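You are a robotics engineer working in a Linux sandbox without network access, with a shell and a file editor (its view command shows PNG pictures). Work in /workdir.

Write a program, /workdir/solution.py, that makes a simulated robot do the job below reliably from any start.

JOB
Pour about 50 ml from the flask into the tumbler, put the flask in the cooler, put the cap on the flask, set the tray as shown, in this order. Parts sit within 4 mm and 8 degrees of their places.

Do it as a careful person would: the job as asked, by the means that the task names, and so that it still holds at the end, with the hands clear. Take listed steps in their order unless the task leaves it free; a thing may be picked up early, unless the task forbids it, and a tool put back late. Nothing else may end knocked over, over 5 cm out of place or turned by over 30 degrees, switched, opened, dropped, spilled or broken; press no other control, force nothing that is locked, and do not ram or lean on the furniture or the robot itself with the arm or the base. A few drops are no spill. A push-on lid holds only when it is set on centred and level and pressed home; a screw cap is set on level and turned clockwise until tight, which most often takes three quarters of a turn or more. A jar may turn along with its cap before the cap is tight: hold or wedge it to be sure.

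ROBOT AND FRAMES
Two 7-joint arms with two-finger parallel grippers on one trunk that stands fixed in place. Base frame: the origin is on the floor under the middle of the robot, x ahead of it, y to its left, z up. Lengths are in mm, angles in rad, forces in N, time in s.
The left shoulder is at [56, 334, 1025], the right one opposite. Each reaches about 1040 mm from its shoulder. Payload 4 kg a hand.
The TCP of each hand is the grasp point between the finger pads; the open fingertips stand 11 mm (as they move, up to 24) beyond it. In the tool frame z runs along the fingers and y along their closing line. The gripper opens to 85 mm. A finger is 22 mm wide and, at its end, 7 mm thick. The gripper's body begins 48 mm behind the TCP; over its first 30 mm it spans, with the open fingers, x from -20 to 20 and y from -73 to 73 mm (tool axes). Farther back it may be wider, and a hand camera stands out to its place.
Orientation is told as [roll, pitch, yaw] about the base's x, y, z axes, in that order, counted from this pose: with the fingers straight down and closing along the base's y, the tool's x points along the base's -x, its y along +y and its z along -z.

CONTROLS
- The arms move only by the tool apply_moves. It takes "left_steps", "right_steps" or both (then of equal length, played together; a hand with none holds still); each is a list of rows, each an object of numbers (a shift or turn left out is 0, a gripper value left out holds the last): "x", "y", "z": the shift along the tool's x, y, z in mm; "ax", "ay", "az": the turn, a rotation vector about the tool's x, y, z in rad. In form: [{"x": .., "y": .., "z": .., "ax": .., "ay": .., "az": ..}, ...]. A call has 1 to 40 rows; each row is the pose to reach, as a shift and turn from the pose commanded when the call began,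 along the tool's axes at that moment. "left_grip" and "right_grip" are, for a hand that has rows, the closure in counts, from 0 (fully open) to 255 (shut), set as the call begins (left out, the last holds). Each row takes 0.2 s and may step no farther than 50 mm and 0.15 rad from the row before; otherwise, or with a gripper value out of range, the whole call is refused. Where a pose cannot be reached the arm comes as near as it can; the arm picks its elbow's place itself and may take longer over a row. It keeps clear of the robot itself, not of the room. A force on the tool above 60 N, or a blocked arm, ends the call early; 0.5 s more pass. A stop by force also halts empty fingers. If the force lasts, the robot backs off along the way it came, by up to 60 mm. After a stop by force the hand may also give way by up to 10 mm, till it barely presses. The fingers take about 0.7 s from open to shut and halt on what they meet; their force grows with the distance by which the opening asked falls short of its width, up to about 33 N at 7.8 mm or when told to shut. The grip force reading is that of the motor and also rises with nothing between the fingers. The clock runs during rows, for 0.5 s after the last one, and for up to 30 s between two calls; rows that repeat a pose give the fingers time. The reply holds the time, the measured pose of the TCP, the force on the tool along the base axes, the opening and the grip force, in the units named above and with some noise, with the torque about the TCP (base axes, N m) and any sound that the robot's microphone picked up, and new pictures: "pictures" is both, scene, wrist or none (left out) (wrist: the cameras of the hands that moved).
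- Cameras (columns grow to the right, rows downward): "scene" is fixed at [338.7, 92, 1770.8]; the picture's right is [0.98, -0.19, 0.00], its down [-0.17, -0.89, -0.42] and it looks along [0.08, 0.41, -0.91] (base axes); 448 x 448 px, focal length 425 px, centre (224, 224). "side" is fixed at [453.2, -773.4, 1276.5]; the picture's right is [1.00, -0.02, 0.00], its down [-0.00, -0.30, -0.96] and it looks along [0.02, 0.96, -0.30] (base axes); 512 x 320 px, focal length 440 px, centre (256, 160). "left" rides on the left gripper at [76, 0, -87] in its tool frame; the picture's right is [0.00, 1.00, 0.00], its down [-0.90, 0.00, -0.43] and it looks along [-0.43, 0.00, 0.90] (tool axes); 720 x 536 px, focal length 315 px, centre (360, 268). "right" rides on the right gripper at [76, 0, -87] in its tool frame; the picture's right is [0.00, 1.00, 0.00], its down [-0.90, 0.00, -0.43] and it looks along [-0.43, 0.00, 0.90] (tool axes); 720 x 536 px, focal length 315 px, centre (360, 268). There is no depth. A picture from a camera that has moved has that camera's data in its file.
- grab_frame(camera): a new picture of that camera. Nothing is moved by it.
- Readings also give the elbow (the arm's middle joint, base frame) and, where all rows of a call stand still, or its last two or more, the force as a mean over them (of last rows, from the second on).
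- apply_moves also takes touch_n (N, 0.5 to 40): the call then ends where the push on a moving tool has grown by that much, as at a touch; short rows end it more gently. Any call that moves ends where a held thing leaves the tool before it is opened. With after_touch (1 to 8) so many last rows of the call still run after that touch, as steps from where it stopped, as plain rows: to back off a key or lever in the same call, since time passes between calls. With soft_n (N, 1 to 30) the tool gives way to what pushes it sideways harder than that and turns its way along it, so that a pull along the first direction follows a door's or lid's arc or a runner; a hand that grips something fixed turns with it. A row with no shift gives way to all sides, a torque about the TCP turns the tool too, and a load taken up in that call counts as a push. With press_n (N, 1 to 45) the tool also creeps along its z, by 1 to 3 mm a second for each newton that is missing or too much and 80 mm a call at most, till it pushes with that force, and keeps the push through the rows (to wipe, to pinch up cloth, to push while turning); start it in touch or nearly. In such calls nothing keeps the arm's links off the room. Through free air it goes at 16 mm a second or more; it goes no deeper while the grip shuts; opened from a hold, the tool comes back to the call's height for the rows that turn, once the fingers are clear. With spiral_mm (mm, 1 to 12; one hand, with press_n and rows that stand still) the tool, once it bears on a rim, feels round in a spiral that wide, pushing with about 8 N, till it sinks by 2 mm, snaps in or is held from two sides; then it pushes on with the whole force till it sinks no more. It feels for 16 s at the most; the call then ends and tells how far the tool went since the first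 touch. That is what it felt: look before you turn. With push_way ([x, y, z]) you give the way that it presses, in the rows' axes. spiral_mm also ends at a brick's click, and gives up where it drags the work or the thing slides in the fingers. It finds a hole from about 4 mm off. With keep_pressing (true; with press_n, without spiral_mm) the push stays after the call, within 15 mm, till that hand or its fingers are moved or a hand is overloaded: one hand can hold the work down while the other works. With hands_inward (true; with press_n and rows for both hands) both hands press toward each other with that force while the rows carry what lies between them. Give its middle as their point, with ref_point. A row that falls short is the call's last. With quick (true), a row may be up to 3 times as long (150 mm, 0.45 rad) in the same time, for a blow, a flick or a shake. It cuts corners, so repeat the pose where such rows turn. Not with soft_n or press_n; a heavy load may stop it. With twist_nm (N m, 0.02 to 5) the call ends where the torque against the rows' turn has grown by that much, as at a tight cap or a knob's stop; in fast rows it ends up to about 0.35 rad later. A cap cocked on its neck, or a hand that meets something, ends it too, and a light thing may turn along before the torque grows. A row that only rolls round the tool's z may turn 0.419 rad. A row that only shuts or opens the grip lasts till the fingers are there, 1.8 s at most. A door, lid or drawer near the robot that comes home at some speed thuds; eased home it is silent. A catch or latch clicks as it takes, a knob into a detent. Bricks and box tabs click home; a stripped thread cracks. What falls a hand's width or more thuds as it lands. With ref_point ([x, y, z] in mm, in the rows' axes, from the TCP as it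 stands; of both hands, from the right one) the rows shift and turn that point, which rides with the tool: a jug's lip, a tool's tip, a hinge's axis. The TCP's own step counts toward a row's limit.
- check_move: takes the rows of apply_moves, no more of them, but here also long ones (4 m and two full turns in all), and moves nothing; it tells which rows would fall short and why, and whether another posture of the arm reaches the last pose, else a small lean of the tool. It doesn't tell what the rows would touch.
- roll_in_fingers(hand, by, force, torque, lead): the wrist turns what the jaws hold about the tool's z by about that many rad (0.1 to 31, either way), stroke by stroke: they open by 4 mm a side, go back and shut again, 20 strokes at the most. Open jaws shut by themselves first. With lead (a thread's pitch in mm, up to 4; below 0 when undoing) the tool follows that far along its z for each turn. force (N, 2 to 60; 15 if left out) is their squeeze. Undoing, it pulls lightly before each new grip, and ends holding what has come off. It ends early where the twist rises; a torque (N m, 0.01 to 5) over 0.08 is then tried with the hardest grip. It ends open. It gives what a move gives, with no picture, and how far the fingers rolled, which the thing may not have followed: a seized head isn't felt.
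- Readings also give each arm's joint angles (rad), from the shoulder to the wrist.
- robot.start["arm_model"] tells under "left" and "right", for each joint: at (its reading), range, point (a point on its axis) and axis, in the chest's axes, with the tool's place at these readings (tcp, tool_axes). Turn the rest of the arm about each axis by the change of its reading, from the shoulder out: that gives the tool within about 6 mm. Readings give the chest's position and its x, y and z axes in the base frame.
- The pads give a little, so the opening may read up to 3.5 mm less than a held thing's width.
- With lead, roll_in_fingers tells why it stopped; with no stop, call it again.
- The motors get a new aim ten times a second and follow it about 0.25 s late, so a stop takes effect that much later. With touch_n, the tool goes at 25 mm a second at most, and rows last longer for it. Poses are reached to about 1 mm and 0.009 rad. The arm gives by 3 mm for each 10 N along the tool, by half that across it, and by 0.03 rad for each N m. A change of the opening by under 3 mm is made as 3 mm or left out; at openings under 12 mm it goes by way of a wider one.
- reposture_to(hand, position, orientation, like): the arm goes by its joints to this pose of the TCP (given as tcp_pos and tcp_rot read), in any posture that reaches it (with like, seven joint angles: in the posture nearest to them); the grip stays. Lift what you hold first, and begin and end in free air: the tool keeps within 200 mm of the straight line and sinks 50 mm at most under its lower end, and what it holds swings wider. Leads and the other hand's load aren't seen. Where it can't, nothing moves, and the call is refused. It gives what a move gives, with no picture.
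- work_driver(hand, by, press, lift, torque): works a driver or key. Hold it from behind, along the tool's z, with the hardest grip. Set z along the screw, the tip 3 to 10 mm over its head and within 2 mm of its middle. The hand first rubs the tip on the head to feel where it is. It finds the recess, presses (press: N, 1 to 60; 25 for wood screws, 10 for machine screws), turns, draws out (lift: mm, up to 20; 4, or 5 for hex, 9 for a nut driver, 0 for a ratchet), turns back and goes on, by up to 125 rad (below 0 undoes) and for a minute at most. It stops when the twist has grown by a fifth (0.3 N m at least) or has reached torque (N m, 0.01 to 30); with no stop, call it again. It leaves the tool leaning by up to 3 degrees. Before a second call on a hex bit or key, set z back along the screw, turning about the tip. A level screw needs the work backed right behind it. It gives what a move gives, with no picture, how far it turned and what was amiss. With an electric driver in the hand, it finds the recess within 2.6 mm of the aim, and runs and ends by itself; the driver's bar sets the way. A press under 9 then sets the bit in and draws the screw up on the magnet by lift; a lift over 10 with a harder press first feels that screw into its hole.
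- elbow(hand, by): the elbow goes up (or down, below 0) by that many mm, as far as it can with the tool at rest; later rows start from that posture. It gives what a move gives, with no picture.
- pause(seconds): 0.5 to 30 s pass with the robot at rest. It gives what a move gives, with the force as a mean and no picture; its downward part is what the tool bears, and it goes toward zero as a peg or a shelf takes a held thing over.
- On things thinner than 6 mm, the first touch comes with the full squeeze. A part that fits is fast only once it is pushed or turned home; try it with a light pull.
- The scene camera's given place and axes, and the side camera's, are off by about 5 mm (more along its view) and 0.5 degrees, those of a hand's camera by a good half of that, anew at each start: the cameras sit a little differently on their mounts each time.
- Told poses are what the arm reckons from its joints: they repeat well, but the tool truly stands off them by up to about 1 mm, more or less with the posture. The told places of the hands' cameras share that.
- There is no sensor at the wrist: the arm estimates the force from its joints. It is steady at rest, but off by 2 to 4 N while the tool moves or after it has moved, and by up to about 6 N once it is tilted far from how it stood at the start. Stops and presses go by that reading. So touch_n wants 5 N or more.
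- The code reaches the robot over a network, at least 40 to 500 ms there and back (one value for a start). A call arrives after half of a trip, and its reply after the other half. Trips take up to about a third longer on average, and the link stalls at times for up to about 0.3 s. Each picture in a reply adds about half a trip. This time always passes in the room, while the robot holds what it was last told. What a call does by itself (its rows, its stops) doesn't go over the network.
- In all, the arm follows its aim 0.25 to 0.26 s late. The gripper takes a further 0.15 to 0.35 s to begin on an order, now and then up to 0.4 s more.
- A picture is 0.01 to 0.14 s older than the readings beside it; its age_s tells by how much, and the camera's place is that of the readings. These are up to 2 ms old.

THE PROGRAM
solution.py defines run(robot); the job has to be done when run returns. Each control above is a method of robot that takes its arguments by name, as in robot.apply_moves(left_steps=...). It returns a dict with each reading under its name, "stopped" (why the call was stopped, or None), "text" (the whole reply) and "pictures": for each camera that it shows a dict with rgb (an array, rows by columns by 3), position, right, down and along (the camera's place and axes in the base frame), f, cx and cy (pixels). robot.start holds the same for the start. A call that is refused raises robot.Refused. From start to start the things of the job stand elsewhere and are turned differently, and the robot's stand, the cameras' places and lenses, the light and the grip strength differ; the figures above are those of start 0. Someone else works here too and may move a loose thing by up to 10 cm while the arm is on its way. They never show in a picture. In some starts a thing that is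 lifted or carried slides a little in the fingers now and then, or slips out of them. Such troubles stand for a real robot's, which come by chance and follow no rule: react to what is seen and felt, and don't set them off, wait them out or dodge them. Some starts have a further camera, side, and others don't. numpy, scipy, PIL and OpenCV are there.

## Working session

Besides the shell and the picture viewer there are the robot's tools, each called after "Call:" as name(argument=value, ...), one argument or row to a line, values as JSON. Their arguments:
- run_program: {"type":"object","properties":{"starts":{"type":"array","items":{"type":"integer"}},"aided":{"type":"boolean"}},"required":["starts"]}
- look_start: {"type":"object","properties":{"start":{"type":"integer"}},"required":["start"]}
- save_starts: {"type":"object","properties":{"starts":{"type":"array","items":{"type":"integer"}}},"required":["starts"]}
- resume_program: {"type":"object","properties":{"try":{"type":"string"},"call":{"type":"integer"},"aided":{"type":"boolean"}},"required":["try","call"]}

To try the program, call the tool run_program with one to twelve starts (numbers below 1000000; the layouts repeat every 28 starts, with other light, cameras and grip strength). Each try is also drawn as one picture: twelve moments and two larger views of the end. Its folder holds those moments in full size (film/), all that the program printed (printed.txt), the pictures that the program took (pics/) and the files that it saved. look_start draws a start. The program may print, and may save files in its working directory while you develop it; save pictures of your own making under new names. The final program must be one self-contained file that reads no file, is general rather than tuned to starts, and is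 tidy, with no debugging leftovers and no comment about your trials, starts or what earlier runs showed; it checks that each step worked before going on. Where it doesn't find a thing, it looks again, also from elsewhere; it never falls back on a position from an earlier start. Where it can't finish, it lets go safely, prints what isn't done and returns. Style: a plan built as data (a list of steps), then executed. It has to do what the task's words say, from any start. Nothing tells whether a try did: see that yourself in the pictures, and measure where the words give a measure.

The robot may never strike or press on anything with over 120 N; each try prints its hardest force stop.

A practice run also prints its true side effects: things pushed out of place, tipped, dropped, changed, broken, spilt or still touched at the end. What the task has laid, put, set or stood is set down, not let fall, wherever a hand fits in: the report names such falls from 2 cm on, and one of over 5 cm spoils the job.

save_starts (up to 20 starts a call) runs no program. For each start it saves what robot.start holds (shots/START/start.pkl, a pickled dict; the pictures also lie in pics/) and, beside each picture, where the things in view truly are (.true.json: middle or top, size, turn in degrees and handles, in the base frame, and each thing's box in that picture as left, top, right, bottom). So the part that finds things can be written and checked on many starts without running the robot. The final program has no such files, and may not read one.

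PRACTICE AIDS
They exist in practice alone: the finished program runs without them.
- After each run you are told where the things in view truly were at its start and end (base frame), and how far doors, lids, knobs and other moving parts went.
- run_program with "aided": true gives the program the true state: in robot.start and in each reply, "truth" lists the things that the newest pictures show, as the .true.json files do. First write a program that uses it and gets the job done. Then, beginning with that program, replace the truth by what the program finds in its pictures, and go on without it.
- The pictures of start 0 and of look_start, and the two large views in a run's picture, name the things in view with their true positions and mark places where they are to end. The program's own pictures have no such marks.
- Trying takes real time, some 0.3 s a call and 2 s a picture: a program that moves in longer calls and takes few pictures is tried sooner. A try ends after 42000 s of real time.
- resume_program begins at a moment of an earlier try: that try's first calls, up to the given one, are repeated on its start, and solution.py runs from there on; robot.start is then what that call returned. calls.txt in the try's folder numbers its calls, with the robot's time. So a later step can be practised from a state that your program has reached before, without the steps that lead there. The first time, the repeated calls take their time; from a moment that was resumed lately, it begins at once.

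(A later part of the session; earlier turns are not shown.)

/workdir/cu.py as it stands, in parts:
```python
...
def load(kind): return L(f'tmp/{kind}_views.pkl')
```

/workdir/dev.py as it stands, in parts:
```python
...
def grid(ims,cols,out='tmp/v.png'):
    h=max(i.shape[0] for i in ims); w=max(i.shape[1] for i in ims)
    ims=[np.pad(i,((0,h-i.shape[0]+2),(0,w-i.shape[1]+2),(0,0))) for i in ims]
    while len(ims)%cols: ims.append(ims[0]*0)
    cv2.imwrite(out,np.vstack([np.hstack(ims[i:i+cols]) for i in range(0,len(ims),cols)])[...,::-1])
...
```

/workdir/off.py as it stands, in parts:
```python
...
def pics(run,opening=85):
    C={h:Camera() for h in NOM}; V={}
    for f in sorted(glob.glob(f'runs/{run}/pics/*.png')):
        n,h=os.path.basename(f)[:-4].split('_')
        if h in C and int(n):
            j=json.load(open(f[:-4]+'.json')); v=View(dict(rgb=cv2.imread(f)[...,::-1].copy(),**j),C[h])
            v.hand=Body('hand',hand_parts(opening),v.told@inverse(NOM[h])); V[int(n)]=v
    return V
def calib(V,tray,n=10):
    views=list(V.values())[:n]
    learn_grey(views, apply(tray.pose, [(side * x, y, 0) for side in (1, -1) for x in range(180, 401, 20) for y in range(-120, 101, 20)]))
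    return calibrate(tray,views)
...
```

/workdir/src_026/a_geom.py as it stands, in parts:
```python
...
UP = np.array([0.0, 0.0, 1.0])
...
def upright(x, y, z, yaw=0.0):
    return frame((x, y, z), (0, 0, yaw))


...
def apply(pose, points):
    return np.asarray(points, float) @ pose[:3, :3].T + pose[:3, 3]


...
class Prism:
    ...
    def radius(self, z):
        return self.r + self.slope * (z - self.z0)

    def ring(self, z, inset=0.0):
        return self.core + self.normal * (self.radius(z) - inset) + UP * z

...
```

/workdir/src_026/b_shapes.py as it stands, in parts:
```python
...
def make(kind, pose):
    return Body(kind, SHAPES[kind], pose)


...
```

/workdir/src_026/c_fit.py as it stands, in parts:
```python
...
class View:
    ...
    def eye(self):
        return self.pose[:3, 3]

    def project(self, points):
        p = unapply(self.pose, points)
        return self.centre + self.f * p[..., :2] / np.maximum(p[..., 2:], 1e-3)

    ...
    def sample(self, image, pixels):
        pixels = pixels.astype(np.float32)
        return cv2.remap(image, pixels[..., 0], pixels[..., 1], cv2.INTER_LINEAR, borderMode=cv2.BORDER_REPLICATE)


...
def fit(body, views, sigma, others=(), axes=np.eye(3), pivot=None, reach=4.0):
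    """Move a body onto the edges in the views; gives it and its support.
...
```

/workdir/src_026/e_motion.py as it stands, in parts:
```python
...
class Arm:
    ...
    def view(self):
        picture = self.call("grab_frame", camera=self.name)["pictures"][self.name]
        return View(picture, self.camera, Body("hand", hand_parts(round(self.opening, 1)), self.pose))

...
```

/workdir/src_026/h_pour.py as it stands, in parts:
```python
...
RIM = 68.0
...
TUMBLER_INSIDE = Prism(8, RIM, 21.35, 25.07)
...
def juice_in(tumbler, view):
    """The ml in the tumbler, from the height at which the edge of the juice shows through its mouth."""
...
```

Call:
run_program(
  starts=[236,237,238,239,240,241,242,243,244,245,246,247],
)

```text
start 236: the program ran to its end; ended at 651 s after 384 calls; force stops 0; side effects: none; picture: runs/028_start236/film.png
truly, at the start (base frame, mm): flask middle [678.0, -456.0, 809.0], turned -76.0 degrees; tumbler middle [848.0, -324.0, 774.0], turned 102.0 degrees; cooler top [693.0, -83.0, 748.0], turned 96.0 degrees; bamboo drinks tray middle [648.0, -35.0, 760.0], turned -84.0 degrees; wooden saucer middle [635.0, 171.0, 748.0], turned -177.0 degrees; wooden saucer middle [812.0, 283.0, 748.0], turned 85.0 degrees; blue tea cup middle [771.0, 208.0, 774.0], turned -94.0 degrees; drink stirrer middle [602.0, 244.0, 799.0], turned -94.0 degrees; drink stirrer middle [650.0, 241.0, 799.0], turned -94.0 degrees; smoked plum pot middle [690.0, -247.0, 758.0], turned -142.0 degrees; toothpick pot middle [590.0, -262.0, 769.0], turned 68.0 degrees; wooden pot lid middle [590.0, -337.0, 755.0], turned 62.0 degrees; carrying handle middle [628.0, 283.0, 833.0], turned -94.0 degrees
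truly, at the end (base frame, mm): flask middle [694.0, -81.0, 817.0], turned 5.0 degrees; tumbler middle [595.0, 58.0, 794.0], turned 49.0 degrees; cooler top [693.0, -83.0, 748.0], turned 96.0 degrees; bamboo drinks tray middle [648.0, -35.0, 760.0], turned -84.0 degrees; wooden saucer middle [678.0, 66.0, 756.0], turned 99.0 degrees; wooden saucer middle [596.0, 58.0, 756.0], turned 18.0 degrees; blue tea cup middle [678.0, 66.0, 794.0], turned -101.0 degrees; drink stirrer middle [620.0, -2.0, 802.0], turned -39.0 degrees; drink stirrer middle [670.0, 4.0, 802.0], turned -174.0 degrees; smoked plum pot middle [620.0, -140.0, 766.0], turned -90.0 degrees; toothpick pot middle [708.0, -144.0, 777.0], turned 120.0 degrees; wooden pot lid middle [620.0, -140.0, 794.0], turned 70.0 degrees; carrying handle middle [648.0, -35.0, 836.0], turned -84.0 degrees; scrubbing brush middle [465.0, -570.0, 779.0], turned -90.0 degrees; folded blue t-shirt middle [485.0, 536.0, 770.0], turned -89.0 degrees; handle divider middle [610.0, -545.0, 809.0], turned -90.0 degrees
The tumbler holds about 48 ml.

start 237: the program ran to its end; ended at 704 s after 354 calls; force stops 0; side effects: none; picture: runs/028_start237/film.png
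truly, at the start (base frame, mm): flask middle [564.0, -266.0, 809.0], turned 148.0 degrees; tumbler middle [534.0, -386.0, 774.0], turned -80.0 degrees; cooler top [670.0, -84.0, 748.0], turned 87.0 degrees; bamboo drinks tray middle [633.0, -30.0, 760.0], turned -93.0 degrees; wooden saucer middle [678.0, 168.0, 748.0], turned 1.0 degrees; wooden saucer middle [784.0, 262.0, 748.0], turned -168.0 degrees; blue tea cup middle [650.0, 370.0, 774.0], turned -64.0 degrees; drink stirrer middle [540.0, 246.0, 799.0], turned -92.0 degrees; drink stirrer middle [588.0, 244.0, 799.0], turned -92.0 degrees; smoked plum pot middle [646.0, -393.0, 758.0], turned -175.0 degrees; toothpick pot middle [660.0, -327.0, 769.0], turned -49.0 degrees; wooden pot lid middle [675.0, -234.0, 755.0], turned -64.0 degrees; carrying handle middle [566.0, 285.0, 833.0], turned -92.0 degrees; drilled block middle [565.0, 267.0, 756.0], turned -2.0 degrees
truly, at the end (base frame, mm): flask middle [671.0, -83.0, 817.0], turned 177.0 degrees; tumbler middle [598.0, 71.0, 794.0], turned -68.0 degrees; cooler top [670.0, -84.0, 748.0], turned 87.0 degrees; bamboo drinks tray middle [633.0, -30.0, 760.0], turned -93.0 degrees; wooden saucer middle [680.0, 65.0, 756.0], turned -3.0 degrees; wooden saucer middle [599.0, 71.0, 756.0], turned 143.0 degrees; blue tea cup middle [680.0, 65.0, 794.0], turned -82.0 degrees; drink stirrer middle [611.0, 8.0, 802.0], turned -34.0 degrees; drink stirrer middle [660.0, 6.0, 802.0], turned 177.0 degrees; smoked plum pot middle [588.0, -127.0, 766.0], turned -149.0 degrees; toothpick pot middle [675.0, -148.0, 777.0], turned -7.0 degrees; wooden pot lid middle [588.0, -127.0, 793.0], turned -82.0 degrees; carrying handle middle [633.0, -30.0, 836.0], turned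 -93.0 degrees; handle divider middle [560.0, -545.0, 809.0], turned -90.0 degrees; scrubbing brush middle [415.0, -570.0, 779.0], turned -90.0 degrees; folded blue t-shirt middle [435.0, 536.0, 770.0], turned -89.0 degrees
The tumbler holds about 47 ml.

start 238: the program ran to its end; ended at 671 s after 357 calls; force stops 0; side effects: none; picture: runs/028_start238/film.png
truly, at the start (base frame, mm): flask middle [485.0, -458.0, 809.0], turned -57.0 degrees; tumbler middle [499.0, -348.0, 774.0], turned 91.0 degrees; cooler top [616.0, -209.0, 748.0], turned 91.0 degrees; bamboo drinks tray middle [575.0, -158.0, 760.0], turned -89.0 degrees; wooden saucer middle [473.0, 45.0, 748.0], turned -39.0 degrees; wooden saucer middle [531.0, 273.0, 748.0], turned 69.0 degrees; blue tea cup middle [567.0, 39.0, 774.0], turned 5.0 degrees; drink stirrer middle [542.0, 145.0, 799.0], turned -87.0 degrees; drink stirrer middle [590.0, 147.0, 799.0], turned -87.0 degrees; smoked plum pot middle [750.0, -538.0, 758.0], turned 22.0 degrees; toothpick pot middle [718.0, -459.0, 769.0], turned 15.0 degrees; wooden pot lid middle [691.0, -359.0, 755.0], turned 106.0 degrees; carrying handle middle [564.0, 186.0, 833.0], turned -87.0 degrees; leaflet middle [796.0, -75.0, 873.0], turned -90.0 degrees; drilled block middle [565.0, 168.0, 756.0], turned 3.0 degrees; handle divider middle [510.0, -645.0, 809.0], turned -90.0 degrees
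truly, at the end (base frame, mm): flask middle [617.0, -208.0, 817.0], turned -89.0 degrees; tumbler middle [532.0, -62.0, 794.0], turned 126.0 degrees; cooler top [616.0, -209.0, 748.0], turned 91.0 degrees; bamboo drinks tray middle [575.0, -158.0, 760.0], turned -89.0 degrees; wooden saucer middle [615.0, -59.0, 756.0], turned -38.0 degrees; wooden saucer middle [533.0, -61.0, 756.0], turned -2.0 degrees; blue tea cup middle [615.0, -60.0, 794.0], turned 5.0 degrees; drink stirrer middle [599.0, -121.0, 802.0], turned -149.0 degrees; drink stirrer middle [550.0, -122.0, 802.0], turned -83.0 degrees; smoked plum pot middle [537.0, -259.0, 766.0], turned 98.0 degrees; toothpick pot middle [625.0, -272.0, 777.0], turned 94.0 degrees; wooden pot lid middle [537.0, -259.0, 793.0], turned 107.0 degrees; carrying handle middle [575.0, -158.0, 836.0], turned -89.0 degrees; handle divider middle [510.0, -645.0, 809.0], turned -90.0 degrees; folded blue t-shirt middle [385.0, 436.0, 770.0], turned -89.0 degrees; scrubbing brush middle [365.0, -670.0, 779.0], turned -90.0 degrees
The tumbler holds about 49 ml.

start 239: the program ran to its end; ended at 609 s after 368 calls; force stops 0; side effects: none; picture: runs/028_start239/film.png
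truly, at the start (base frame, mm): flask middle [580.0, -387.0, 809.0], turned -88.0 degrees; tumbler middle [577.0, -255.0, 774.0], turned -171.0 degrees; cooler top [719.0, -100.0, 748.0], turned 90.0 degrees; bamboo drinks tray middle [679.0, -49.0, 760.0], turned -90.0 degrees; wooden saucer middle [571.0, 172.0, 748.0], turned -68.0 degrees; wooden saucer middle [721.0, 165.0, 748.0], turned -68.0 degrees; blue tea cup middle [794.0, 274.0, 774.0], turned 19.0 degrees; drink stirrer middle [622.0, 265.0, 799.0], turned -81.0 degrees; drink stirrer middle [669.0, 272.0, 799.0], turned -81.0 degrees; smoked plum pot middle [729.0, -254.0, 758.0], turned -68.0 degrees; toothpick pot middle [782.0, -402.0, 769.0], turned 145.0 degrees; wooden pot lid middle [673.0, -363.0, 755.0], turned 83.0 degrees; carrying handle middle [639.0, 308.0, 833.0], turned -81.0 degrees; scrubbing brush middle [465.0, -570.0, 779.0], turned -90.0 degrees; handle divider middle [610.0, -545.0, 809.0], turned -90.0 degrees; cap middle [617.0, -461.0, 748.0], turned 9.0 degrees
truly, at the end (base frame, mm): flask middle [721.0, -98.0, 817.0], turned -89.0 degrees; tumbler middle [637.0, 49.0, 794.0], turned -156.0 degrees; cooler top [720.0, -100.0, 748.0], turned 90.0 degrees; bamboo drinks tray middle [679.0, -49.0, 760.0], turned -90.0 degrees; wooden saucer middle [638.0, 49.0, 756.0], turned -98.0 degrees; wooden saucer middle [720.0, 50.0, 756.0], turned -98.0 degrees; blue tea cup middle [720.0, 51.0, 794.0], turned -10.0 degrees; drink stirrer middle [703.0, -11.0, 802.0], turned -179.0 degrees; drink stirrer middle [654.0, -12.0, 802.0], turned -180.0 degrees; smoked plum pot middle [640.0, -147.0, 766.0], turned -67.0 degrees; toothpick pot middle [727.0, -163.0, 777.0], turned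 -154.0 degrees; wooden pot lid middle [640.0, -147.0, 793.0], turned 83.0 degrees; carrying handle middle [679.0, -48.0, 836.0], turned -89.0 degrees; scrubbing brush middle [465.0, -570.0, 779.0], turned -90.0 degrees; folded blue t-shirt middle [485.0, 536.0, 770.0], turned -89.0 degrees; handle divider middle [610.0, -545.0, 809.0], turned -90.0 degrees
The tumbler holds about 48 ml.

start 240: the program ran to its end; ended at 592 s after 335 calls; force stops 0; side effects: none; picture: runs/028_start240/film.png
truly, at the start (base frame, mm): flask middle [806.0, 400.0, 809.0], turned -150.0 degrees; tumbler middle [618.0, 367.0, 774.0], turned 45.0 degrees; cooler top [521.0, 463.0, 748.0], turned 134.0 degrees; bamboo drinks tray middle [456.0, 473.0, 760.0], turned -46.0 degrees; wooden saucer middle [266.0, 581.0, 748.0], turned 18.0 degrees; wooden saucer middle [362.0, 836.0, 748.0], turned -64.0 degrees; blue tea cup middle [333.0, 659.0, 774.0], turned -19.0 degrees; drink stirrer middle [220.0, 653.0, 799.0], turned -48.0 degrees; drink stirrer middle [255.0, 685.0, 799.0], turned -48.0 degrees; smoked plum pot middle [576.0, 248.0, 758.0], turned 169.0 degrees; toothpick pot middle [688.0, 309.0, 769.0], turned 99.0 degrees; wooden pot lid middle [666.0, 131.0, 755.0], turned 35.0 degrees; carrying handle middle [210.0, 699.0, 833.0], turned -48.0 degrees; drilled block middle [223.0, 685.0, 756.0], turned 42.0 degrees
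truly, at the end (base frame, mm): flask middle [524.0, 465.0, 817.0], turned -136.0 degrees; tumbler middle [359.0, 516.0, 794.0], turned 73.0 degrees; cooler top [522.0, 465.0, 748.0], turned 134.0 degrees; bamboo drinks tray middle [457.0, 474.0, 760.0], turned -46.0 degrees; wooden saucer middle [418.0, 572.0, 756.0], turned -45.0 degrees; wooden saucer middle [359.0, 516.0, 756.0], turned -125.0 degrees; blue tea cup middle [418.0, 572.0, 794.0], turned -35.0 degrees; drink stirrer middle [412.0, 485.0, 802.0], turned 30.0 degrees; drink stirrer middle [449.0, 517.0, 802.0], turned 30.0 degrees; smoked plum pot middle [499.0, 374.0, 766.0], turned 123.0 degrees; toothpick pot middle [571.0, 425.0, 777.0], turned -127.0 degrees; wooden pot lid middle [499.0, 374.0, 794.0], turned 48.0 degrees; carrying handle middle [457.0, 474.0, 836.0], turned -45.0 degrees; cap middle [524.0, 465.0, 881.0], turned 135.0 degrees; leaflet middle [628.0, 635.0, 873.0], turned -45.0 degrees
The tumbler holds about 50 ml.

start 241: the program ran to its end; ended at 666 s after 369 calls; force stops 0; side effects: none; picture: runs/028_start241/film.png
truly, at the start (base frame, mm): flask middle [477.0, -480.0, 809.0], turned 125.0 degrees; tumbler middle [587.0, -436.0, 774.0], turned 55.0 degrees; cooler top [641.0, -149.0, 748.0], turned 80.0 degrees; bamboo drinks tray middle [610.0, -91.0, 760.0], turned -100.0 degrees; wooden saucer middle [550.0, 130.0, 748.0], turned -124.0 degrees; wooden saucer middle [663.0, 116.0, 748.0], turned -171.0 degrees; blue tea cup middle [809.0, 203.0, 774.0], turned 12.0 degrees; drink stirrer middle [571.0, 227.0, 799.0], turned -78.0 degrees; drink stirrer middle [618.0, 237.0, 799.0], turned -78.0 degrees; smoked plum pot middle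 [764.0, -372.0, 758.0], turned -101.0 degrees; toothpick pot middle [518.0, -334.0, 769.0], turned -82.0 degrees; wooden pot lid middle [675.0, -413.0, 755.0], turned 5.0 degrees; carrying handle middle [587.0, 271.0, 833.0], turned -78.0 degrees; leaflet middle [838.0, -87.0, 873.0], turned -90.0 degrees; drilled block middle [590.0, 253.0, 756.0], turned 12.0 degrees; handle divider middle [560.0, -595.0, 809.0], turned -90.0 degrees
truly, at the end (base frame, mm): flask middle [643.0, -148.0, 817.0], turned 171.0 degrees; tumbler middle [587.0, 12.0, 794.0], turned 107.0 degrees; cooler top [641.0, -149.0, 748.0], turned 80.0 degrees; bamboo drinks tray middle [611.0, -91.0, 760.0], turned -100.0 degrees; wooden saucer middle [587.0, 12.0, 756.0], turned -163.0 degrees; wooden saucer middle [668.0, -1.0, 756.0], turned 150.0 degrees; blue tea cup middle [667.0, -1.0, 794.0], turned 2.0 degrees; drink stirrer middle [641.0, -59.0, 802.0], turned -100.0 degrees; drink stirrer middle [593.0, -51.0, 802.0], turned -40.0 degrees; smoked plum pot middle [556.0, -183.0, 766.0], turned -65.0 degrees; toothpick pot middle [640.0, -213.0, 777.0], turned 44.0 degrees; wooden pot lid middle [556.0, -183.0, 793.0], turned -4.0 degrees; carrying handle middle [611.0, -91.0, 836.0], turned -100.0 degrees; handle divider middle [560.0, -595.0, 809.0], turned -90.0 degrees; folded blue t-shirt middle [435.0, 486.0, 770.0], turned -89.0 degrees; scrubbing brush middle [415.0, -620.0, 779.0], turned -90.0 degrees
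The tumbler holds about 60 ml.

start 242: the program ran to its end; ended at 742 s after 385 calls; force stops 0; side effects: none; picture: runs/028_start242/film.png
truly, at the start (base frame, mm): flask middle [738.0, -390.0, 809.0], turned 70.0 degrees; tumbler middle [634.0, -326.0, 774.0], turned 68.0 degrees; cooler top [710.0, -133.0, 748.0], turned 92.0 degrees; bamboo drinks tray middle [668.0, -82.0, 760.0], turned -88.0 degrees; wooden saucer middle [550.0, 156.0, 748.0], turned 78.0 degrees; wooden saucer middle [640.0, 325.0, 748.0], turned 134.0 degrees; blue tea cup middle [856.0, 164.0, 774.0], turned 81.0 degrees; drink stirrer middle [673.0, 154.0, 799.0], turned -85.0 degrees; drink stirrer middle [720.0, 158.0, 799.0], turned -85.0 degrees; smoked plum pot middle [732.0, -488.0, 758.0], turned 7.0 degrees; toothpick pot middle [829.0, -448.0, 769.0], turned 99.0 degrees; wooden pot lid middle [725.0, -290.0, 755.0], turned -106.0 degrees; carrying handle middle [693.0, 196.0, 833.0], turned -85.0 degrees
truly, at the end (base frame, mm): flask middle [711.0, -131.0, 817.0], turned 92.0 degrees; tumbler middle [624.0, 14.0, 794.0], turned 100.0 degrees; cooler top [710.0, -133.0, 748.0], turned 92.0 degrees; bamboo drinks tray middle [668.0, -82.0, 760.0], turned -88.0 degrees; wooden saucer middle [706.0, 17.0, 756.0], turned 86.0 degrees; wooden saucer middle [624.0, 14.0, 756.0], turned 91.0 degrees; blue tea cup middle [705.0, 17.0, 794.0], turned 83.0 degrees; drink stirrer middle [691.0, -44.0, 802.0], turned -178.0 degrees; drink stirrer middle [642.0, -46.0, 802.0], turned -73.0 degrees; smoked plum pot middle [632.0, -183.0, 766.0], turned 84.0 degrees; toothpick pot middle [721.0, -196.0, 777.0], turned -168.0 degrees; wooden pot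 lid middle [632.0, -183.0, 794.0], turned -89.0 degrees; carrying handle middle [668.0, -82.0, 836.0], turned -88.0 degrees; scrubbing brush middle [465.0, -620.0, 779.0], turned -90.0 degrees; folded blue t-shirt middle [485.0, 486.0, 770.0], turned -89.0 degrees; handle divider middle [610.0, -595.0, 809.0], turned -90.0 degrees
The tumbler holds about 49 ml.

start 243: the program ran to its end; ended at 556 s after 340 calls; force stops 0; side effects: none; picture: runs/028_start243/film.png
truly, at the start (base frame, mm): flask middle [261.0, -589.0, 809.0], turned 99.0 degrees; tumbler middle [428.0, -331.0, 774.0], turned 56.0 degrees; cooler top [483.0, -532.0, 748.0], turned 47.0 degrees; bamboo drinks tray middle [490.0, -467.0, 760.0], turned -133.0 degrees; wooden saucer middle [743.0, -160.0, 748.0], turned -56.0 degrees; wooden saucer middle [563.0, -245.0, 748.0], turned -16.0 degrees; blue tea cup middle [681.0, -383.0, 774.0], turned -133.0 degrees; drink stirrer middle [721.0, -322.0, 799.0], turned -128.0 degrees; drink stirrer middle [759.0, -351.0, 799.0], turned -128.0 degrees; smoked plum pot middle [290.0, -461.0, 758.0], turned -49.0 degrees; toothpick pot middle [297.0, -764.0, 769.0], turned 15.0 degrees; wooden pot lid middle [360.0, -629.0, 755.0], turned -136.0 degrees; carrying handle middle [764.0, -305.0, 833.0], turned -128.0 degrees; leaflet middle [635.0, -629.0, 873.0], turned -135.0 degrees
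truly, at the end (base frame, mm): flask middle [486.0, -530.0, 817.0], turned 137.0 degrees; tumbler middle [527.0, -367.0, 794.0], turned 58.0 degrees; cooler top [484.0, -532.0, 748.0], turned 47.0 degrees; bamboo drinks tray middle [490.0, -467.0, 760.0], turned -133.0 degrees; wooden saucer middle [528.0, -367.0, 756.0], turned -69.0 degrees; wooden saucer middle [587.0, -423.0, 756.0], turned -29.0 degrees; blue tea cup middle [587.0, -423.0, 794.0], turned -145.0 degrees; drink stirrer middle [531.0, -455.0, 802.0], turned 122.0 degrees; drink stirrer middle [497.0, -423.0, 802.0], turned -148.0 degrees; smoked plum pot middle [393.0, -512.0, 766.0], turned -92.0 degrees; toothpick pot middle [445.0, -583.0, 777.0], turned 92.0 degrees; wooden pot lid middle [393.0, -512.0, 794.0], turned -134.0 degrees; carrying handle middle [490.0, -467.0, 836.0], turned -133.0 degrees; cap middle [486.0, -530.0, 881.0], turned 67.0 degrees; leaflet middle [635.0, -629.0, 873.0], turned -135.0 degrees
The tumbler holds about 49 ml.

start 244: the program ran to its end; ended at 816 s after 399 calls; force stops 0; side effects: none; picture: runs/028_start244/film.png
truly, at the start (base frame, mm): flask middle [533.0, -316.0, 809.0], turned 171.0 degrees; tumbler middle [688.0, -482.0, 774.0], turned -109.0 degrees; cooler top [672.0, -147.0, 748.0], turned 90.0 degrees; bamboo drinks tray middle [631.0, -96.0, 760.0], turned -90.0 degrees; wooden saucer middle [509.0, 139.0, 748.0], turned -14.0 degrees; wooden saucer middle [633.0, 131.0, 748.0], turned -87.0 degrees; blue tea cup middle [804.0, 214.0, 774.0], turned 101.0 degrees; drink stirrer middle [565.0, 247.0, 799.0], turned -100.0 degrees; drink stirrer middle [612.0, 239.0, 799.0], turned -100.0 degrees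; smoked plum pot middle [648.0, -297.0, 758.0], turned 149.0 degrees; toothpick pot middle [501.0, 5.0, 769.0], turned -79.0 degrees; wooden pot lid middle [808.0, -391.0, 755.0], turned -17.0 degrees; carrying handle middle [595.0, 282.0, 833.0], turned -100.0 degrees; drilled block middle [592.0, 265.0, 756.0], turned -10.0 degrees; cap middle [575.0, -499.0, 748.0], turned 141.0 degrees; handle divider middle [560.0, -595.0, 809.0], turned -90.0 degrees
truly, at the end (base frame, mm): flask middle [672.0, -145.0, 817.0], turned 91.0 degrees; tumbler middle [589.0, 2.0, 794.0], turned -65.0 degrees; cooler top [672.0, -147.0, 748.0], turned 90.0 degrees; bamboo drinks tray middle [631.0, -96.0, 760.0], turned -90.0 degrees; wooden saucer middle [590.0, 3.0, 756.0], turned -13.0 degrees; wooden saucer middle [671.0, 3.0, 756.0], turned -117.0 degrees; blue tea cup middle [670.0, 2.0, 794.0], turned 86.0 degrees; drink stirrer middle [606.0, -59.0, 802.0], turned -104.0 degrees; drink stirrer middle [655.0, -58.0, 802.0], turned -179.0 degrees; smoked plum pot middle [591.0, -196.0, 766.0], turned 178.0 degrees; toothpick pot middle [680.0, -210.0, 777.0], turned -48.0 degrees; wooden pot lid middle [591.0, -196.0, 793.0], turned 29.0 degrees; carrying handle middle [631.0, -96.0, 836.0], turned -89.0 degrees; handle divider middle [560.0, -595.0, 809.0], turned -90.0 degrees; folded blue t-shirt middle [435.0, 486.0, 770.0], turned -89.0 degrees; scrubbing brush middle [415.0, -620.0, 779.0], turned -90.0 degrees
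The tumbler holds about 47 ml.

start 245: the program ran to its end; ended at 592 s after 354 calls; force stops 0; side effects: none; picture: runs/028_start245/film.png
truly, at the start (base frame, mm): flask middle [629.0, -397.0, 809.0], turned -12.0 degrees; tumbler middle [603.0, -315.0, 774.0], turned -165.0 degrees; cooler top [660.0, -158.0, 748.0], turned 87.0 degrees; bamboo drinks tray middle [622.0, -104.0, 760.0], turned -93.0 degrees; wooden saucer middle [523.0, 95.0, 748.0], turned -97.0 degrees; wooden saucer middle [626.0, 132.0, 748.0], turned 68.0 degrees; blue tea cup middle [784.0, 203.0, 774.0], turned 38.0 degrees; drink stirrer middle [602.0, 224.0, 799.0], turned -91.0 degrees; drink stirrer middle [650.0, 223.0, 799.0], turned -91.0 degrees; smoked plum pot middle [518.0, -387.0, 758.0], turned -107.0 degrees; toothpick pot middle [484.0, -164.0, 769.0], turned -70.0 degrees; wooden pot lid middle [722.0, -443.0, 755.0], turned 95.0 degrees; carrying handle middle [626.0, 263.0, 833.0], turned -91.0 degrees; handle divider middle [560.0, -595.0, 809.0], turned -90.0 degrees
truly, at the end (base frame, mm): flask middle [660.0, -158.0, 817.0], turned -3.0 degrees; tumbler middle [585.0, -4.0, 794.0], turned -137.0 degrees; cooler top [660.0, -158.0, 748.0], turned 87.0 degrees; bamboo drinks tray middle [623.0, -104.0, 760.0], turned -93.0 degrees; wooden saucer middle [669.0, -9.0, 756.0], turned -84.0 degrees; wooden saucer middle [586.0, -4.0, 756.0], turned 35.0 degrees; blue tea cup middle [669.0, -8.0, 794.0], turned 20.0 degrees; drink stirrer middle [600.0, -67.0, 802.0], turned -48.0 degrees; drink stirrer middle [648.0, -68.0, 802.0], turned 178.0 degrees; smoked plum pot middle [577.0, -202.0, 766.0], turned -49.0 degrees;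 toothpick pot middle [665.0, -222.0, 777.0], turned 49.0 degrees; wooden pot lid middle [577.0, -202.0, 793.0], turned 123.0 degrees; carrying handle middle [623.0, -104.0, 836.0], turned -93.0 degrees; handle divider middle [560.0, -595.0, 809.0], turned -90.0 degrees; folded blue t-shirt middle [435.0, 486.0, 770.0], turned -89.0 degrees; scrubbing brush middle [415.0, -620.0, 779.0], turned -90.0 degrees
The tumbler holds about 49 ml.

start 246: the program ran to its end; ended at 740 s after 391 calls; force stops 0; side effects: none; picture: runs/028_start246/film.png
truly, at the start (base frame, mm): flask middle [547.0, -299.0, 809.0], turned -22.0 degrees; tumbler middle [724.0, -480.0, 774.0], turned 96.0 degrees; cooler top [624.0, -140.0, 748.0], turned 97.0 degrees; bamboo drinks tray middle [578.0, -93.0, 760.0], turned -83.0 degrees; wooden saucer middle [719.0, 313.0, 748.0], turned 6.0 degrees; wooden saucer middle [631.0, 124.0, 748.0], turned 131.0 degrees; blue tea cup middle [867.0, 173.0, 774.0], turned -46.0 degrees; drink stirrer middle [591.0, 203.0, 799.0], turned -90.0 degrees; drink stirrer middle [639.0, 203.0, 799.0], turned -90.0 degrees; smoked plum pot middle [541.0, -460.0, 758.0], turned 149.0 degrees; toothpick pot middle [654.0, -336.0, 769.0], turned 106.0 degrees; wooden pot lid middle [788.0, -405.0, 755.0], turned -179.0 degrees; carrying handle middle [615.0, 243.0, 833.0], turned -90.0 degrees; drilled block middle [615.0, 225.0, 756.0], turned 0.0 degrees
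truly, at the end (base frame, mm): flask middle [625.0, -138.0, 817.0], turned -83.0 degrees; tumbler middle [525.0, -1.0, 794.0], turned 147.0 degrees; cooler top [624.0, -140.0, 748.0], turned 97.0 degrees; bamboo drinks tray middle [578.0, -93.0, 760.0], turned -83.0 degrees; wooden saucer middle [526.0, 0.0, 756.0], turned -49.0 degrees; wooden saucer middle [607.0, 10.0, 756.0], turned 123.0 degrees; blue tea cup middle [608.0, 11.0, 794.0], turned -84.0 degrees; drink stirrer middle [596.0, -51.0, 802.0], turned -38.0 degrees; drink stirrer middle [550.0, -59.0, 802.0], turned -38.0 degrees; smoked plum pot middle [550.0, -197.0, 766.0], turned -129.0 degrees; toothpick pot middle [638.0, -202.0, 777.0], turned 171.0 degrees; wooden pot lid middle [550.0, -197.0, 793.0], turned -112.0 degrees; carrying handle middle [578.0, -93.0, 836.0], turned -83.0 degrees; handle divider middle [560.0, -595.0, 809.0], turned -90.0 degrees; folded blue t-shirt middle [435.0, 486.0, 770.0], turned -89.0 degrees; scrubbing brush middle [415.0, -620.0, 779.0], turned -90.0 degrees
The tumbler holds about 51 ml.

start 247: the program ran to its end; ended at 702 s after 368 calls; force stops 0; side effects: none; picture: runs/028_start247/film.png
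truly, at the start (base frame, mm): flask middle [587.0, -346.0, 809.0], turned -158.0 degrees; tumbler middle [670.0, -407.0, 774.0], turned -99.0 degrees; cooler top [660.0, -177.0, 748.0], turned 91.0 degrees; bamboo drinks tray middle [619.0, -126.0, 760.0], turned -89.0 degrees; wooden saucer middle [570.0, 279.0, 748.0], turned -175.0 degrees; wooden saucer middle [581.0, 76.0, 748.0], turned 6.0 degrees; blue tea cup middle [847.0, 121.0, 774.0], turned -68.0 degrees; drink stirrer middle [631.0, 158.0, 799.0], turned -96.0 degrees; drink stirrer middle [678.0, 153.0, 799.0], turned -96.0 degrees; smoked plum pot middle [818.0, -466.0, 758.0], turned -162.0 degrees; toothpick pot middle [593.0, -417.0, 769.0], turned -66.0 degrees; wooden pot lid middle [673.0, -504.0, 755.0], turned 149.0 degrees; carrying handle middle [659.0, 196.0, 833.0], turned -96.0 degrees; drilled block middle [657.0, 178.0, 756.0], turned -6.0 degrees
truly, at the end (base frame, mm): flask middle [660.0, -178.0, 817.0], turned -180.0 degrees; tumbler middle [576.0, -29.0, 794.0], turned -68.0 degrees; cooler top [660.0, -177.0, 748.0], turned 91.0 degrees; bamboo drinks tray middle [619.0, -126.0, 760.0], turned -89.0 degrees; wooden saucer middle [577.0, -29.0, 756.0], turned 96.0 degrees; wooden saucer middle [659.0, -27.0, 756.0], turned -8.0 degrees; blue tea cup middle [660.0, -27.0, 794.0], turned -23.0 degrees; drink stirrer middle [641.0, -88.0, 802.0], turned -179.0 degrees; drink stirrer middle [594.0, -90.0, 802.0], turned 166.0 degrees; smoked plum pot middle [582.0, -226.0, 766.0], turned -101.0 degrees; toothpick pot middle [670.0, -240.0, 777.0], turned 9.0 degrees; wooden pot lid middle [582.0, -226.0, 793.0], turned 165.0 degrees; carrying handle middle [619.0, -126.0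, 836.0], turned -89.0 degrees; handle divider middle [610.0, -645.0, 809.0], turned -90.0 degrees; folded blue t-shirt middle [485.0, 436.0, 770.0], turned -89.0 degrees; scrubbing brush middle [465.0, -670.0, 779.0], turned -90.0 degrees
The tumbler holds about 47 ml.
```

```bash
cd /workdir && cat off.py crop.py sheet.py; cat runs/028_start241/printed.txt; ls runs/028_start241 runs/028_start241/pics | head -30; sed -n 35,85p runs/028_start241/calls.txt | tr '\n' ';'
```

```text
from dev import *
import json,sys
from lg import Dbg
_e=Dbg('024_start228').views; NOM={e['side']:inverse(e['hand'])@e['told'] for e in _e[30:]}
def pics(run,opening=85):
    C={h:Camera() for h in NOM}; V={}
    for f in sorted(glob.glob(f'runs/{run}/pics/*.png')):
        n,h=os.path.basename(f)[:-4].split('_')
        if h in C and int(n):
            j=json.load(open(f[:-4]+'.json')); v=View(dict(rgb=cv2.imread(f)[...,::-1].copy(),**j),C[h])
            v.hand=Body('hand',hand_parts(opening),v.told@inverse(NOM[h])); V[int(n)]=v
    return V
def calib(V,tray,n=10):
    views=list(V.values())[:n]
    learn_grey(views, apply(tray.pose, [(side * x, y, 0) for side in (1, -1) for x in range(180, 401, 20) for y in range(-120, 101, 20)]))
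    return calibrate(tray,views)
if __name__=='__main__':
    V=pics('023_start228'); print(list(V))
    tray,s=calib(V,make('tray',upright(665,-54,740,np.radians(-80)))); print(s)
    others=[tray]+[b for b in Dbg('024_start228').view(48).things if b.kind!='tray' and np.linalg.norm(b.pos-(600,100,750))>85]
    K=[k for k in V if 200<k<240]; print(K)
    views=[V[k] for k in (K[-8],K[-6],*K[-4:])]
    m,b=fallen('saucer',views,np.array([600,100,758.]),others); print(m,b.middle,np.degrees(tilt_of(b.pose)))
    for p in (b.pose,turned(b.pose,b.pose[:3,0]*np.pi,b.middle)):
        c=make('saucer',p)
        for reach in (7.,3.): c,s=fit(c,views,(4,4,4,.1,.1,.1),others,pivot=c.middle,reach=reach)
        print(round(s,3),c.middle,np.degrees(tilt_of(c.pose)),colour_share(c,views,others),unrest(c,others),sum(len(Trace(v,c,others,3)) for v in views))
from dev import *
import json,sys
def crops(run,lo,hi,P,n=8,r=90):
    F=sorted(glob.glob(f'runs/{run}/pics/*.png')); F=[f for f in F if lo<int(os.path.basename(f)[:3])<hi]
    ims=[]
    for f in F[:n]:
        j=json.load(open(f[:-4]+'.json')); im=cv2.imread(f)[...,::-1].copy()
        v=View(dict(rgb=im,**{k:j[k] for k in ('position','right','down','along','f','cx','cy')}),Camera())
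        x,y=np.clip(v.project(np.array(P,float)).astype(int),0,(720,536)); c=np.pad(im,((r,r),(r,r),(0,0)))[y:y+2*r,x:x+2*r]
        c=cv2.resize(np.clip(c*1.5,0,255).astype(np.uint8),(306,306),interpolation=cv2.INTER_CUBIC); cv2.putText(c,os.path.basename(f)[:-4],(3,15),0,.5,(255,255,0),1); ims.append(c)
    grid(ims,4)
if __name__=='__main__': a=sys.argv; crops(a[1],int(a[2]),int(a[3]),a[4:7],*map(int,a[7:]))
from dev import *
import sys
F=sorted(glob.glob(f'runs/{sys.argv[1]}/pics/*.png'))[int(sys.argv[2]):int(sys.argv[3]) or None:int(sys.argv[4]) if len(sys.argv)>4 else 1]
ims=[]
for f in F:
    im=cv2.resize(enh(cv2.imread(f)[...,::-1].copy()),None,fx=.45,fy=.45,interpolation=cv2.INTER_AREA)[::-1,::-1].copy(); cv2.putText(im,os.path.basename(f)[:-4],(3,15),0,.5,(255,255,0),1); ims.append(im)
grid(ims,4)
The tumbler holds about 60 ml.
runs/028_start241:
calls.txt
film
film.png
pics
printed.txt
solution.py

runs/028_start241/pics:
000_left.json
000_left.png
000_right.json
000_right.png
000_scene.json
000_scene.png
000_side.json
000_side.png
006_scene.json
006_scene.png
010_left.json
010_left.png
013_left.json
013_left.png
017_left.json
017_left.png
020_left.json
020_left.png
024_left.json
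024_left.png
030_right.json
35 62.0 s apply_moves;36 62.1 s grab_frame;37 82.4 s check_move;38 85.8 s apply_moves;39 85.9 s grab_frame;40 88.2 s elbow;41 88.4 s check_move;42 93.4 s apply_moves;43 93.5 s grab_frame;44 98.4 s elbow;45 98.6 s check_move;46 100.6 s apply_moves;47 103.8 s reposture_to;48 106.5 s reposture_to;49 110.3 s reposture_to;50 115.8 s reposture_to;51 120.0 s reposture_to;52 123.1 s reposture_to;53 123.3 s check_move;54 126.7 s apply_moves;55 126.8 s grab_frame;56 128.0 s apply_moves;57 133.0 s apply_moves;58 134.9 s apply_moves;59 136.6 s apply_moves;60 136.7 s grab_frame;61 143.4 s elbow;62 144.6 s check_move;63 153.4 s apply_moves;64 153.6 s grab_frame;65 159.0 s apply_moves;66 165.4 s apply_moves;67 169.0 s apply_moves;68 169.8 s check_move;69 170.7 s apply_moves;70 170.8 s grab_frame;71 176.3 s apply_moves;72 182.8 s apply_moves;73 186.4 s apply_moves;74 187.3 s check_move;75 188.1 s apply_moves;76 188.2 s grab_frame;77 193.7 s apply_moves;78 200.1 s apply_moves;79 203.8 s apply_moves;80 204.7 s check_move;81 205.5 s apply_moves;82 205.6 s grab_frame;83 207.2 s check_move;84 214.0 s apply_moves;85 214.1 s grab_frame;
```

```bash
cd /workdir && cat > pv.py <<'E'
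from off import *
def profile(tumbler, view):
    levels = np.arange(TUMBLER_INSIDE.z0, 54, 0.25)
    dark = np.clip((view.camera.grey - view.tones) @ (1, -1, 0), 0, 1.1).astype(np.float32)
    contrast = []
    for level in levels:
        rings = apply(tumbler.pose, [TUMBLER_INSIDE.ring(level, inset) for inset in (1.2, 0.5, -0.5, -1.2)])
        edge = rings.mean(0)
        mouth = edge + (view.eye - edge) * (RIM - level) / (view.eye[2] - edge[:, 2:])
        seen = np.linalg.norm((mouth - tumbler.pos)[:, :2], axis=1) < 23
        change = (0.5, 0.5, -0.5, -0.5) @ view.sample(dark, view.project(rings))
        contrast.append(change[seen].sum() / (seen.sum() + 4))
    return levels,np.array(contrast)
def ml_of(level): return np.pi*TUMBLER_INSIDE.radius((level+8)/2)**2*(level-8)/1000
if __name__=='__main__':
    V=pics('028_start241',50); tray,s=calib(V,make('tray',upright(610,-91,740,np.radians(-100)))); print(s,list(V)[:24])
    ims=[]
    for k in (64,70,76,82):
        v=V[k]; t=make('tumbler',upright(587,-436,740)); t,s=fit(t,[v],(2.5,2.5,.4,0,0,0),reach=8.)
        l,c=profile(t,v); print(k,round(s,2),t.pos,v.eye.round(),juice_in(t,v),[(l[i],round(ml_of(l[i])),round(c[i],2)) for i in range(1,len(l)-1) if c[i]>.08 and c[i]>=max(c[i-1],c[i+1])])
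        x,y=v.project(t.pos+UP*45); im=cv2.getRectSubPix(enh(v.rgb),(170,170),(float(x),float(y))); ims.append(cv2.resize(im,None,fx=2,fy=2,interpolation=cv2.INTER_CUBIC)[::-1,::-1].copy())
    for k in (39,43):
        v=V[k]; x,y=v.project(np.array([477,-480,800.])); im=cv2.getRectSubPix(enh(v.rgb),(230,230),(float(x),float(y))); ims.append(cv2.resize(im,(340,340),interpolation=cv2.INTER_CUBIC)[::-1,::-1].copy())
    grid(ims,4)
E
python pv.py
```

```text
0.9044647062754173 [10, 13, 17, 20, 24, 30, 34, 37, 41, 44, 48, 54, 71, 77, 83, 90, 98, 105, 109, 112, 116, 119, 124, 127]Traceback (most recent call last):
  File "/workdir/pv.py", line 19, in <module>
    v=V[k]; t=make('tumbler',upright(587,-436,740)); t,s=fit(t,[v],(2.5,2.5,.4,0,0,0),reach=8.)
      ~^^^
KeyError: 64
```

View /workdir/tmp/v.png

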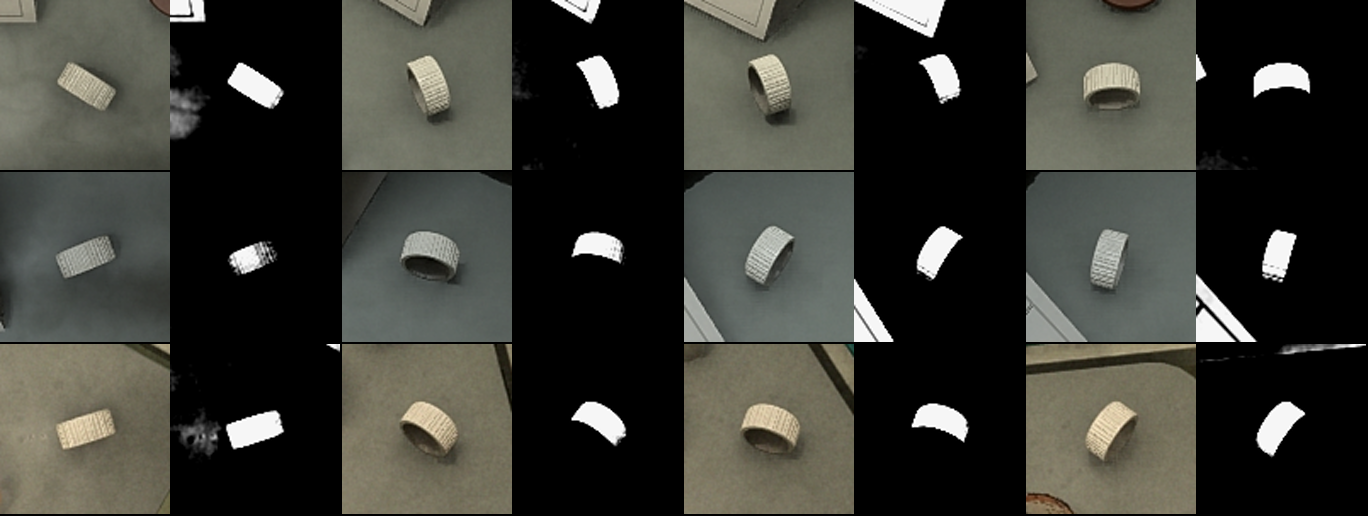

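```bash
cd /workdir && sed -i 's/(64,70,76,82)/(83,90,98,105)/; s/(39,43)/(48,54)/' pv.py && python pv.py
```

```text
0.9044647062754173 [10, 13, 17, 20, 24, 30, 34, 37, 41, 44, 48, 54, 71, 77, 83, 90, 98, 105, 109, 112, 116, 119, 124, 127]
83 0.68 [ 586.77 -435.06  739.92] [ 519. -506. 1022.] 0.0 []
90 0.66 [ 586.55 -435.12  739.95] [ 519. -505. 1023.] 40.51031927954385 [(np.float64(34.25), 41, np.float64(0.61))]
98 0.63 [ 586.53 -434.8   739.95] [ 519. -505. 1023.] 44.25989733787421 [(np.float64(36.5), 44, np.float64(0.52))]
105 0.59 [ 587.63 -434.33  740.03] [ 519. -504. 1023.] 55.77776874742335 [(np.float64(43.25), 56, np.float64(0.54))]
```

View /workdir/tmp/v.png

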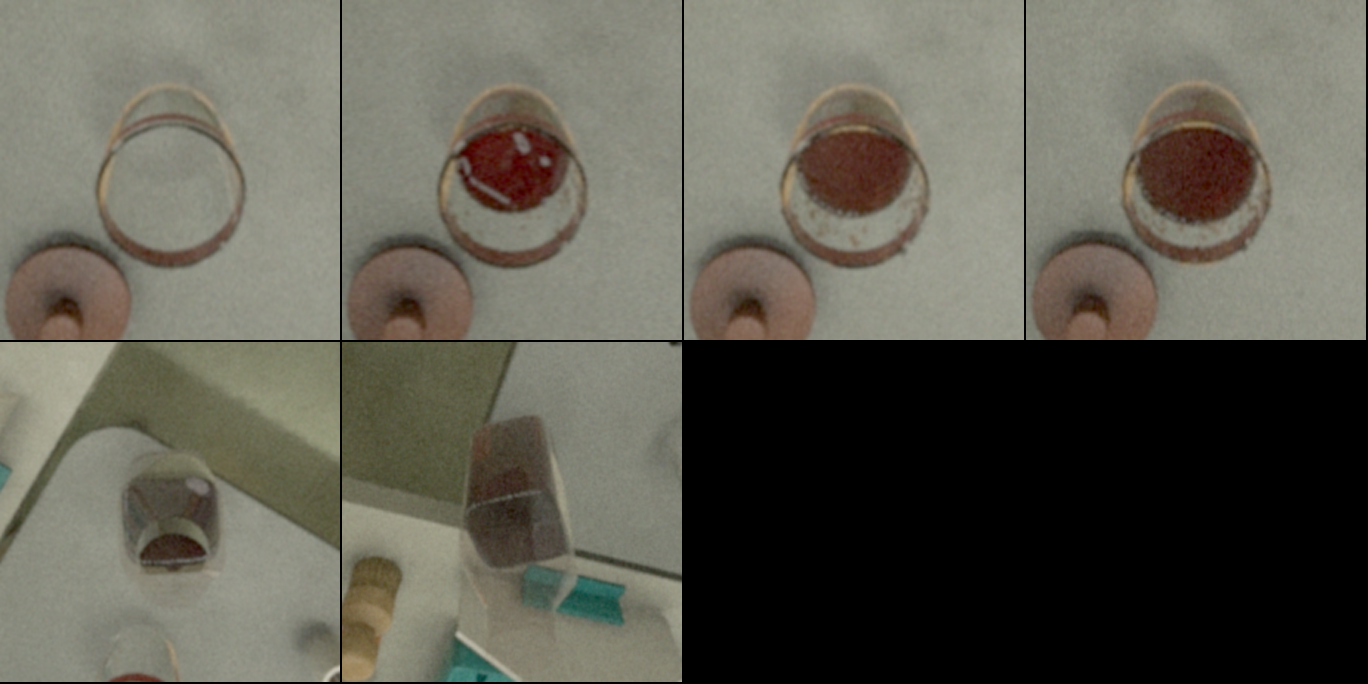

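```bash
cd /workdir && ls shots/3 shots/3/pics && python - <<'E'
import json
print(json.load(open('/workdir/shots/3/pics/000_scene.true.json')) if True else 0)
E
```

```text
shots/3:
pics
start.pkl

shots/3/pics:
000_left.json
000_left.png
000_left.true.json
000_right.json
000_right.png
000_right.true.json
000_scene.json
000_scene.png
000_scene.true.json
000_side.json
000_side.png
000_side.true.json
{'time_s': 0.0, 'things': [{'name': 'flask', 'centre': [617.0, -476.0, 809.0], 'size': [50.0, 50.0, 138.0], 'yaw': -7.0, 'tilt': 0, 'foot_top_z': [740.0, 878.0], 'box': [257, 319, 282, 343]}, {'name': 'tumbler', 'centre': [582.0, -298.0, 774.0], 'size': [54.0, 53.0, 68.0], 'yaw': -170.0, 'tilt': 0, 'foot_top_z': [740.0, 808.0], 'box': [218, 267, 237, 287]}, {'name': 'cooler', 'top': [694.0, -131.0, 748.0], 'size': [56.0, 56.0], 'yaw': 99.0}, {'name': 'bamboo drinks tray', 'centre': [647.0, -86.0, 760.0], 'size': [290.0, 180.0, 40.0], 'yaw': -81.0, 'tilt': 0, 'foot_top_z': [740.0, 780.0], 'box': [163, 151, 268, 261]}, {'name': 'wooden saucer', 'centre': [588.0, 129.0, 748.0], 'size': [58.0, 58.0, 16.0], 'yaw': -98.0, 'tilt': 0, 'foot_top_z': [740.0, 756.0], 'box': [157, 143, 176, 163]}, {'name': 'wooden saucer', 'centre': [674.0, 129.0, 748.0], 'size': [58.0, 58.0, 16.0], 'yaw': 91.0, 'tilt': 0, 'foot_top_z': [740.0, 756.0], 'box': [182, 131, 201, 151]}, {'name': 'blue tea cup', 'centre': [876.0, 193.0, 774.0], 'size': [54.0, 53.0, 68.0], 'yaw': 66.0, 'tilt': 0, 'foot_top_z': [740.0, 808.0], 'box': [231, 79, 249, 105]}, {'name': 'drink stirrer', 'centre': [642.0, 208.0, 799.0], 'size': [13.0, 13.0, 108.0], 'yaw': -88.0, 'tilt': 0, 'foot_top_z': [745.0, 853.0], 'box': [164, 106, 171, 122]}, {'name': 'drink stirrer', 'centre': [690.0, 210.0, 799.0], 'size': [13.0, 13.0, 108.0],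 'yaw': -88.0, 'tilt': 0, 'foot_top_z': [745.0, 853.0], 'box': [179, 99, 185, 115]}, {'name': 'smoked plum pot', 'centre': [642.0, -385.0, 758.0], 'size': [58.0, 58.0, 36.0], 'yaw': 129.0, 'tilt': 0, 'foot_top_z': [740.0, 776.0], 'box': [250, 285, 271, 306]}, {'name': 'toothpick pot', 'centre': [699.0, -286.0, 769.0], 'size': [28.0, 28.0, 58.0], 'yaw': 66.0, 'tilt': 0, 'foot_top_z': [740.0, 798.0], 'box': [256, 250, 267, 261]}, {'name': 'wooden pot lid', 'centre': [821.0, -423.0, 755.0], 'size': [58.0, 58.0, 30.0], 'yaw': 101.0, 'tilt': 0, 'foot_top_z': [740.0, 771.0], 'box': [311, 269, 331, 289]}, {'name': 'carrying handle', 'centre': [665.0, 249.0, 833.0], 'size': [21.0, 149.0, 176.0], 'yaw': -88.0, 'tilt': 0, 'foot_top_z': [745.0, 920.0], 'box': [142, 71, 192, 118]}, {'name': 'drilled block', 'centre': [665.0, 231.0, 756.0], 'size': [170.0, 76.0, 32.0], 'yaw': 2.0, 'tilt': 0, 'foot_top_z': [740.0, 772.0], 'box': [144, 90, 204, 138]}]}
```

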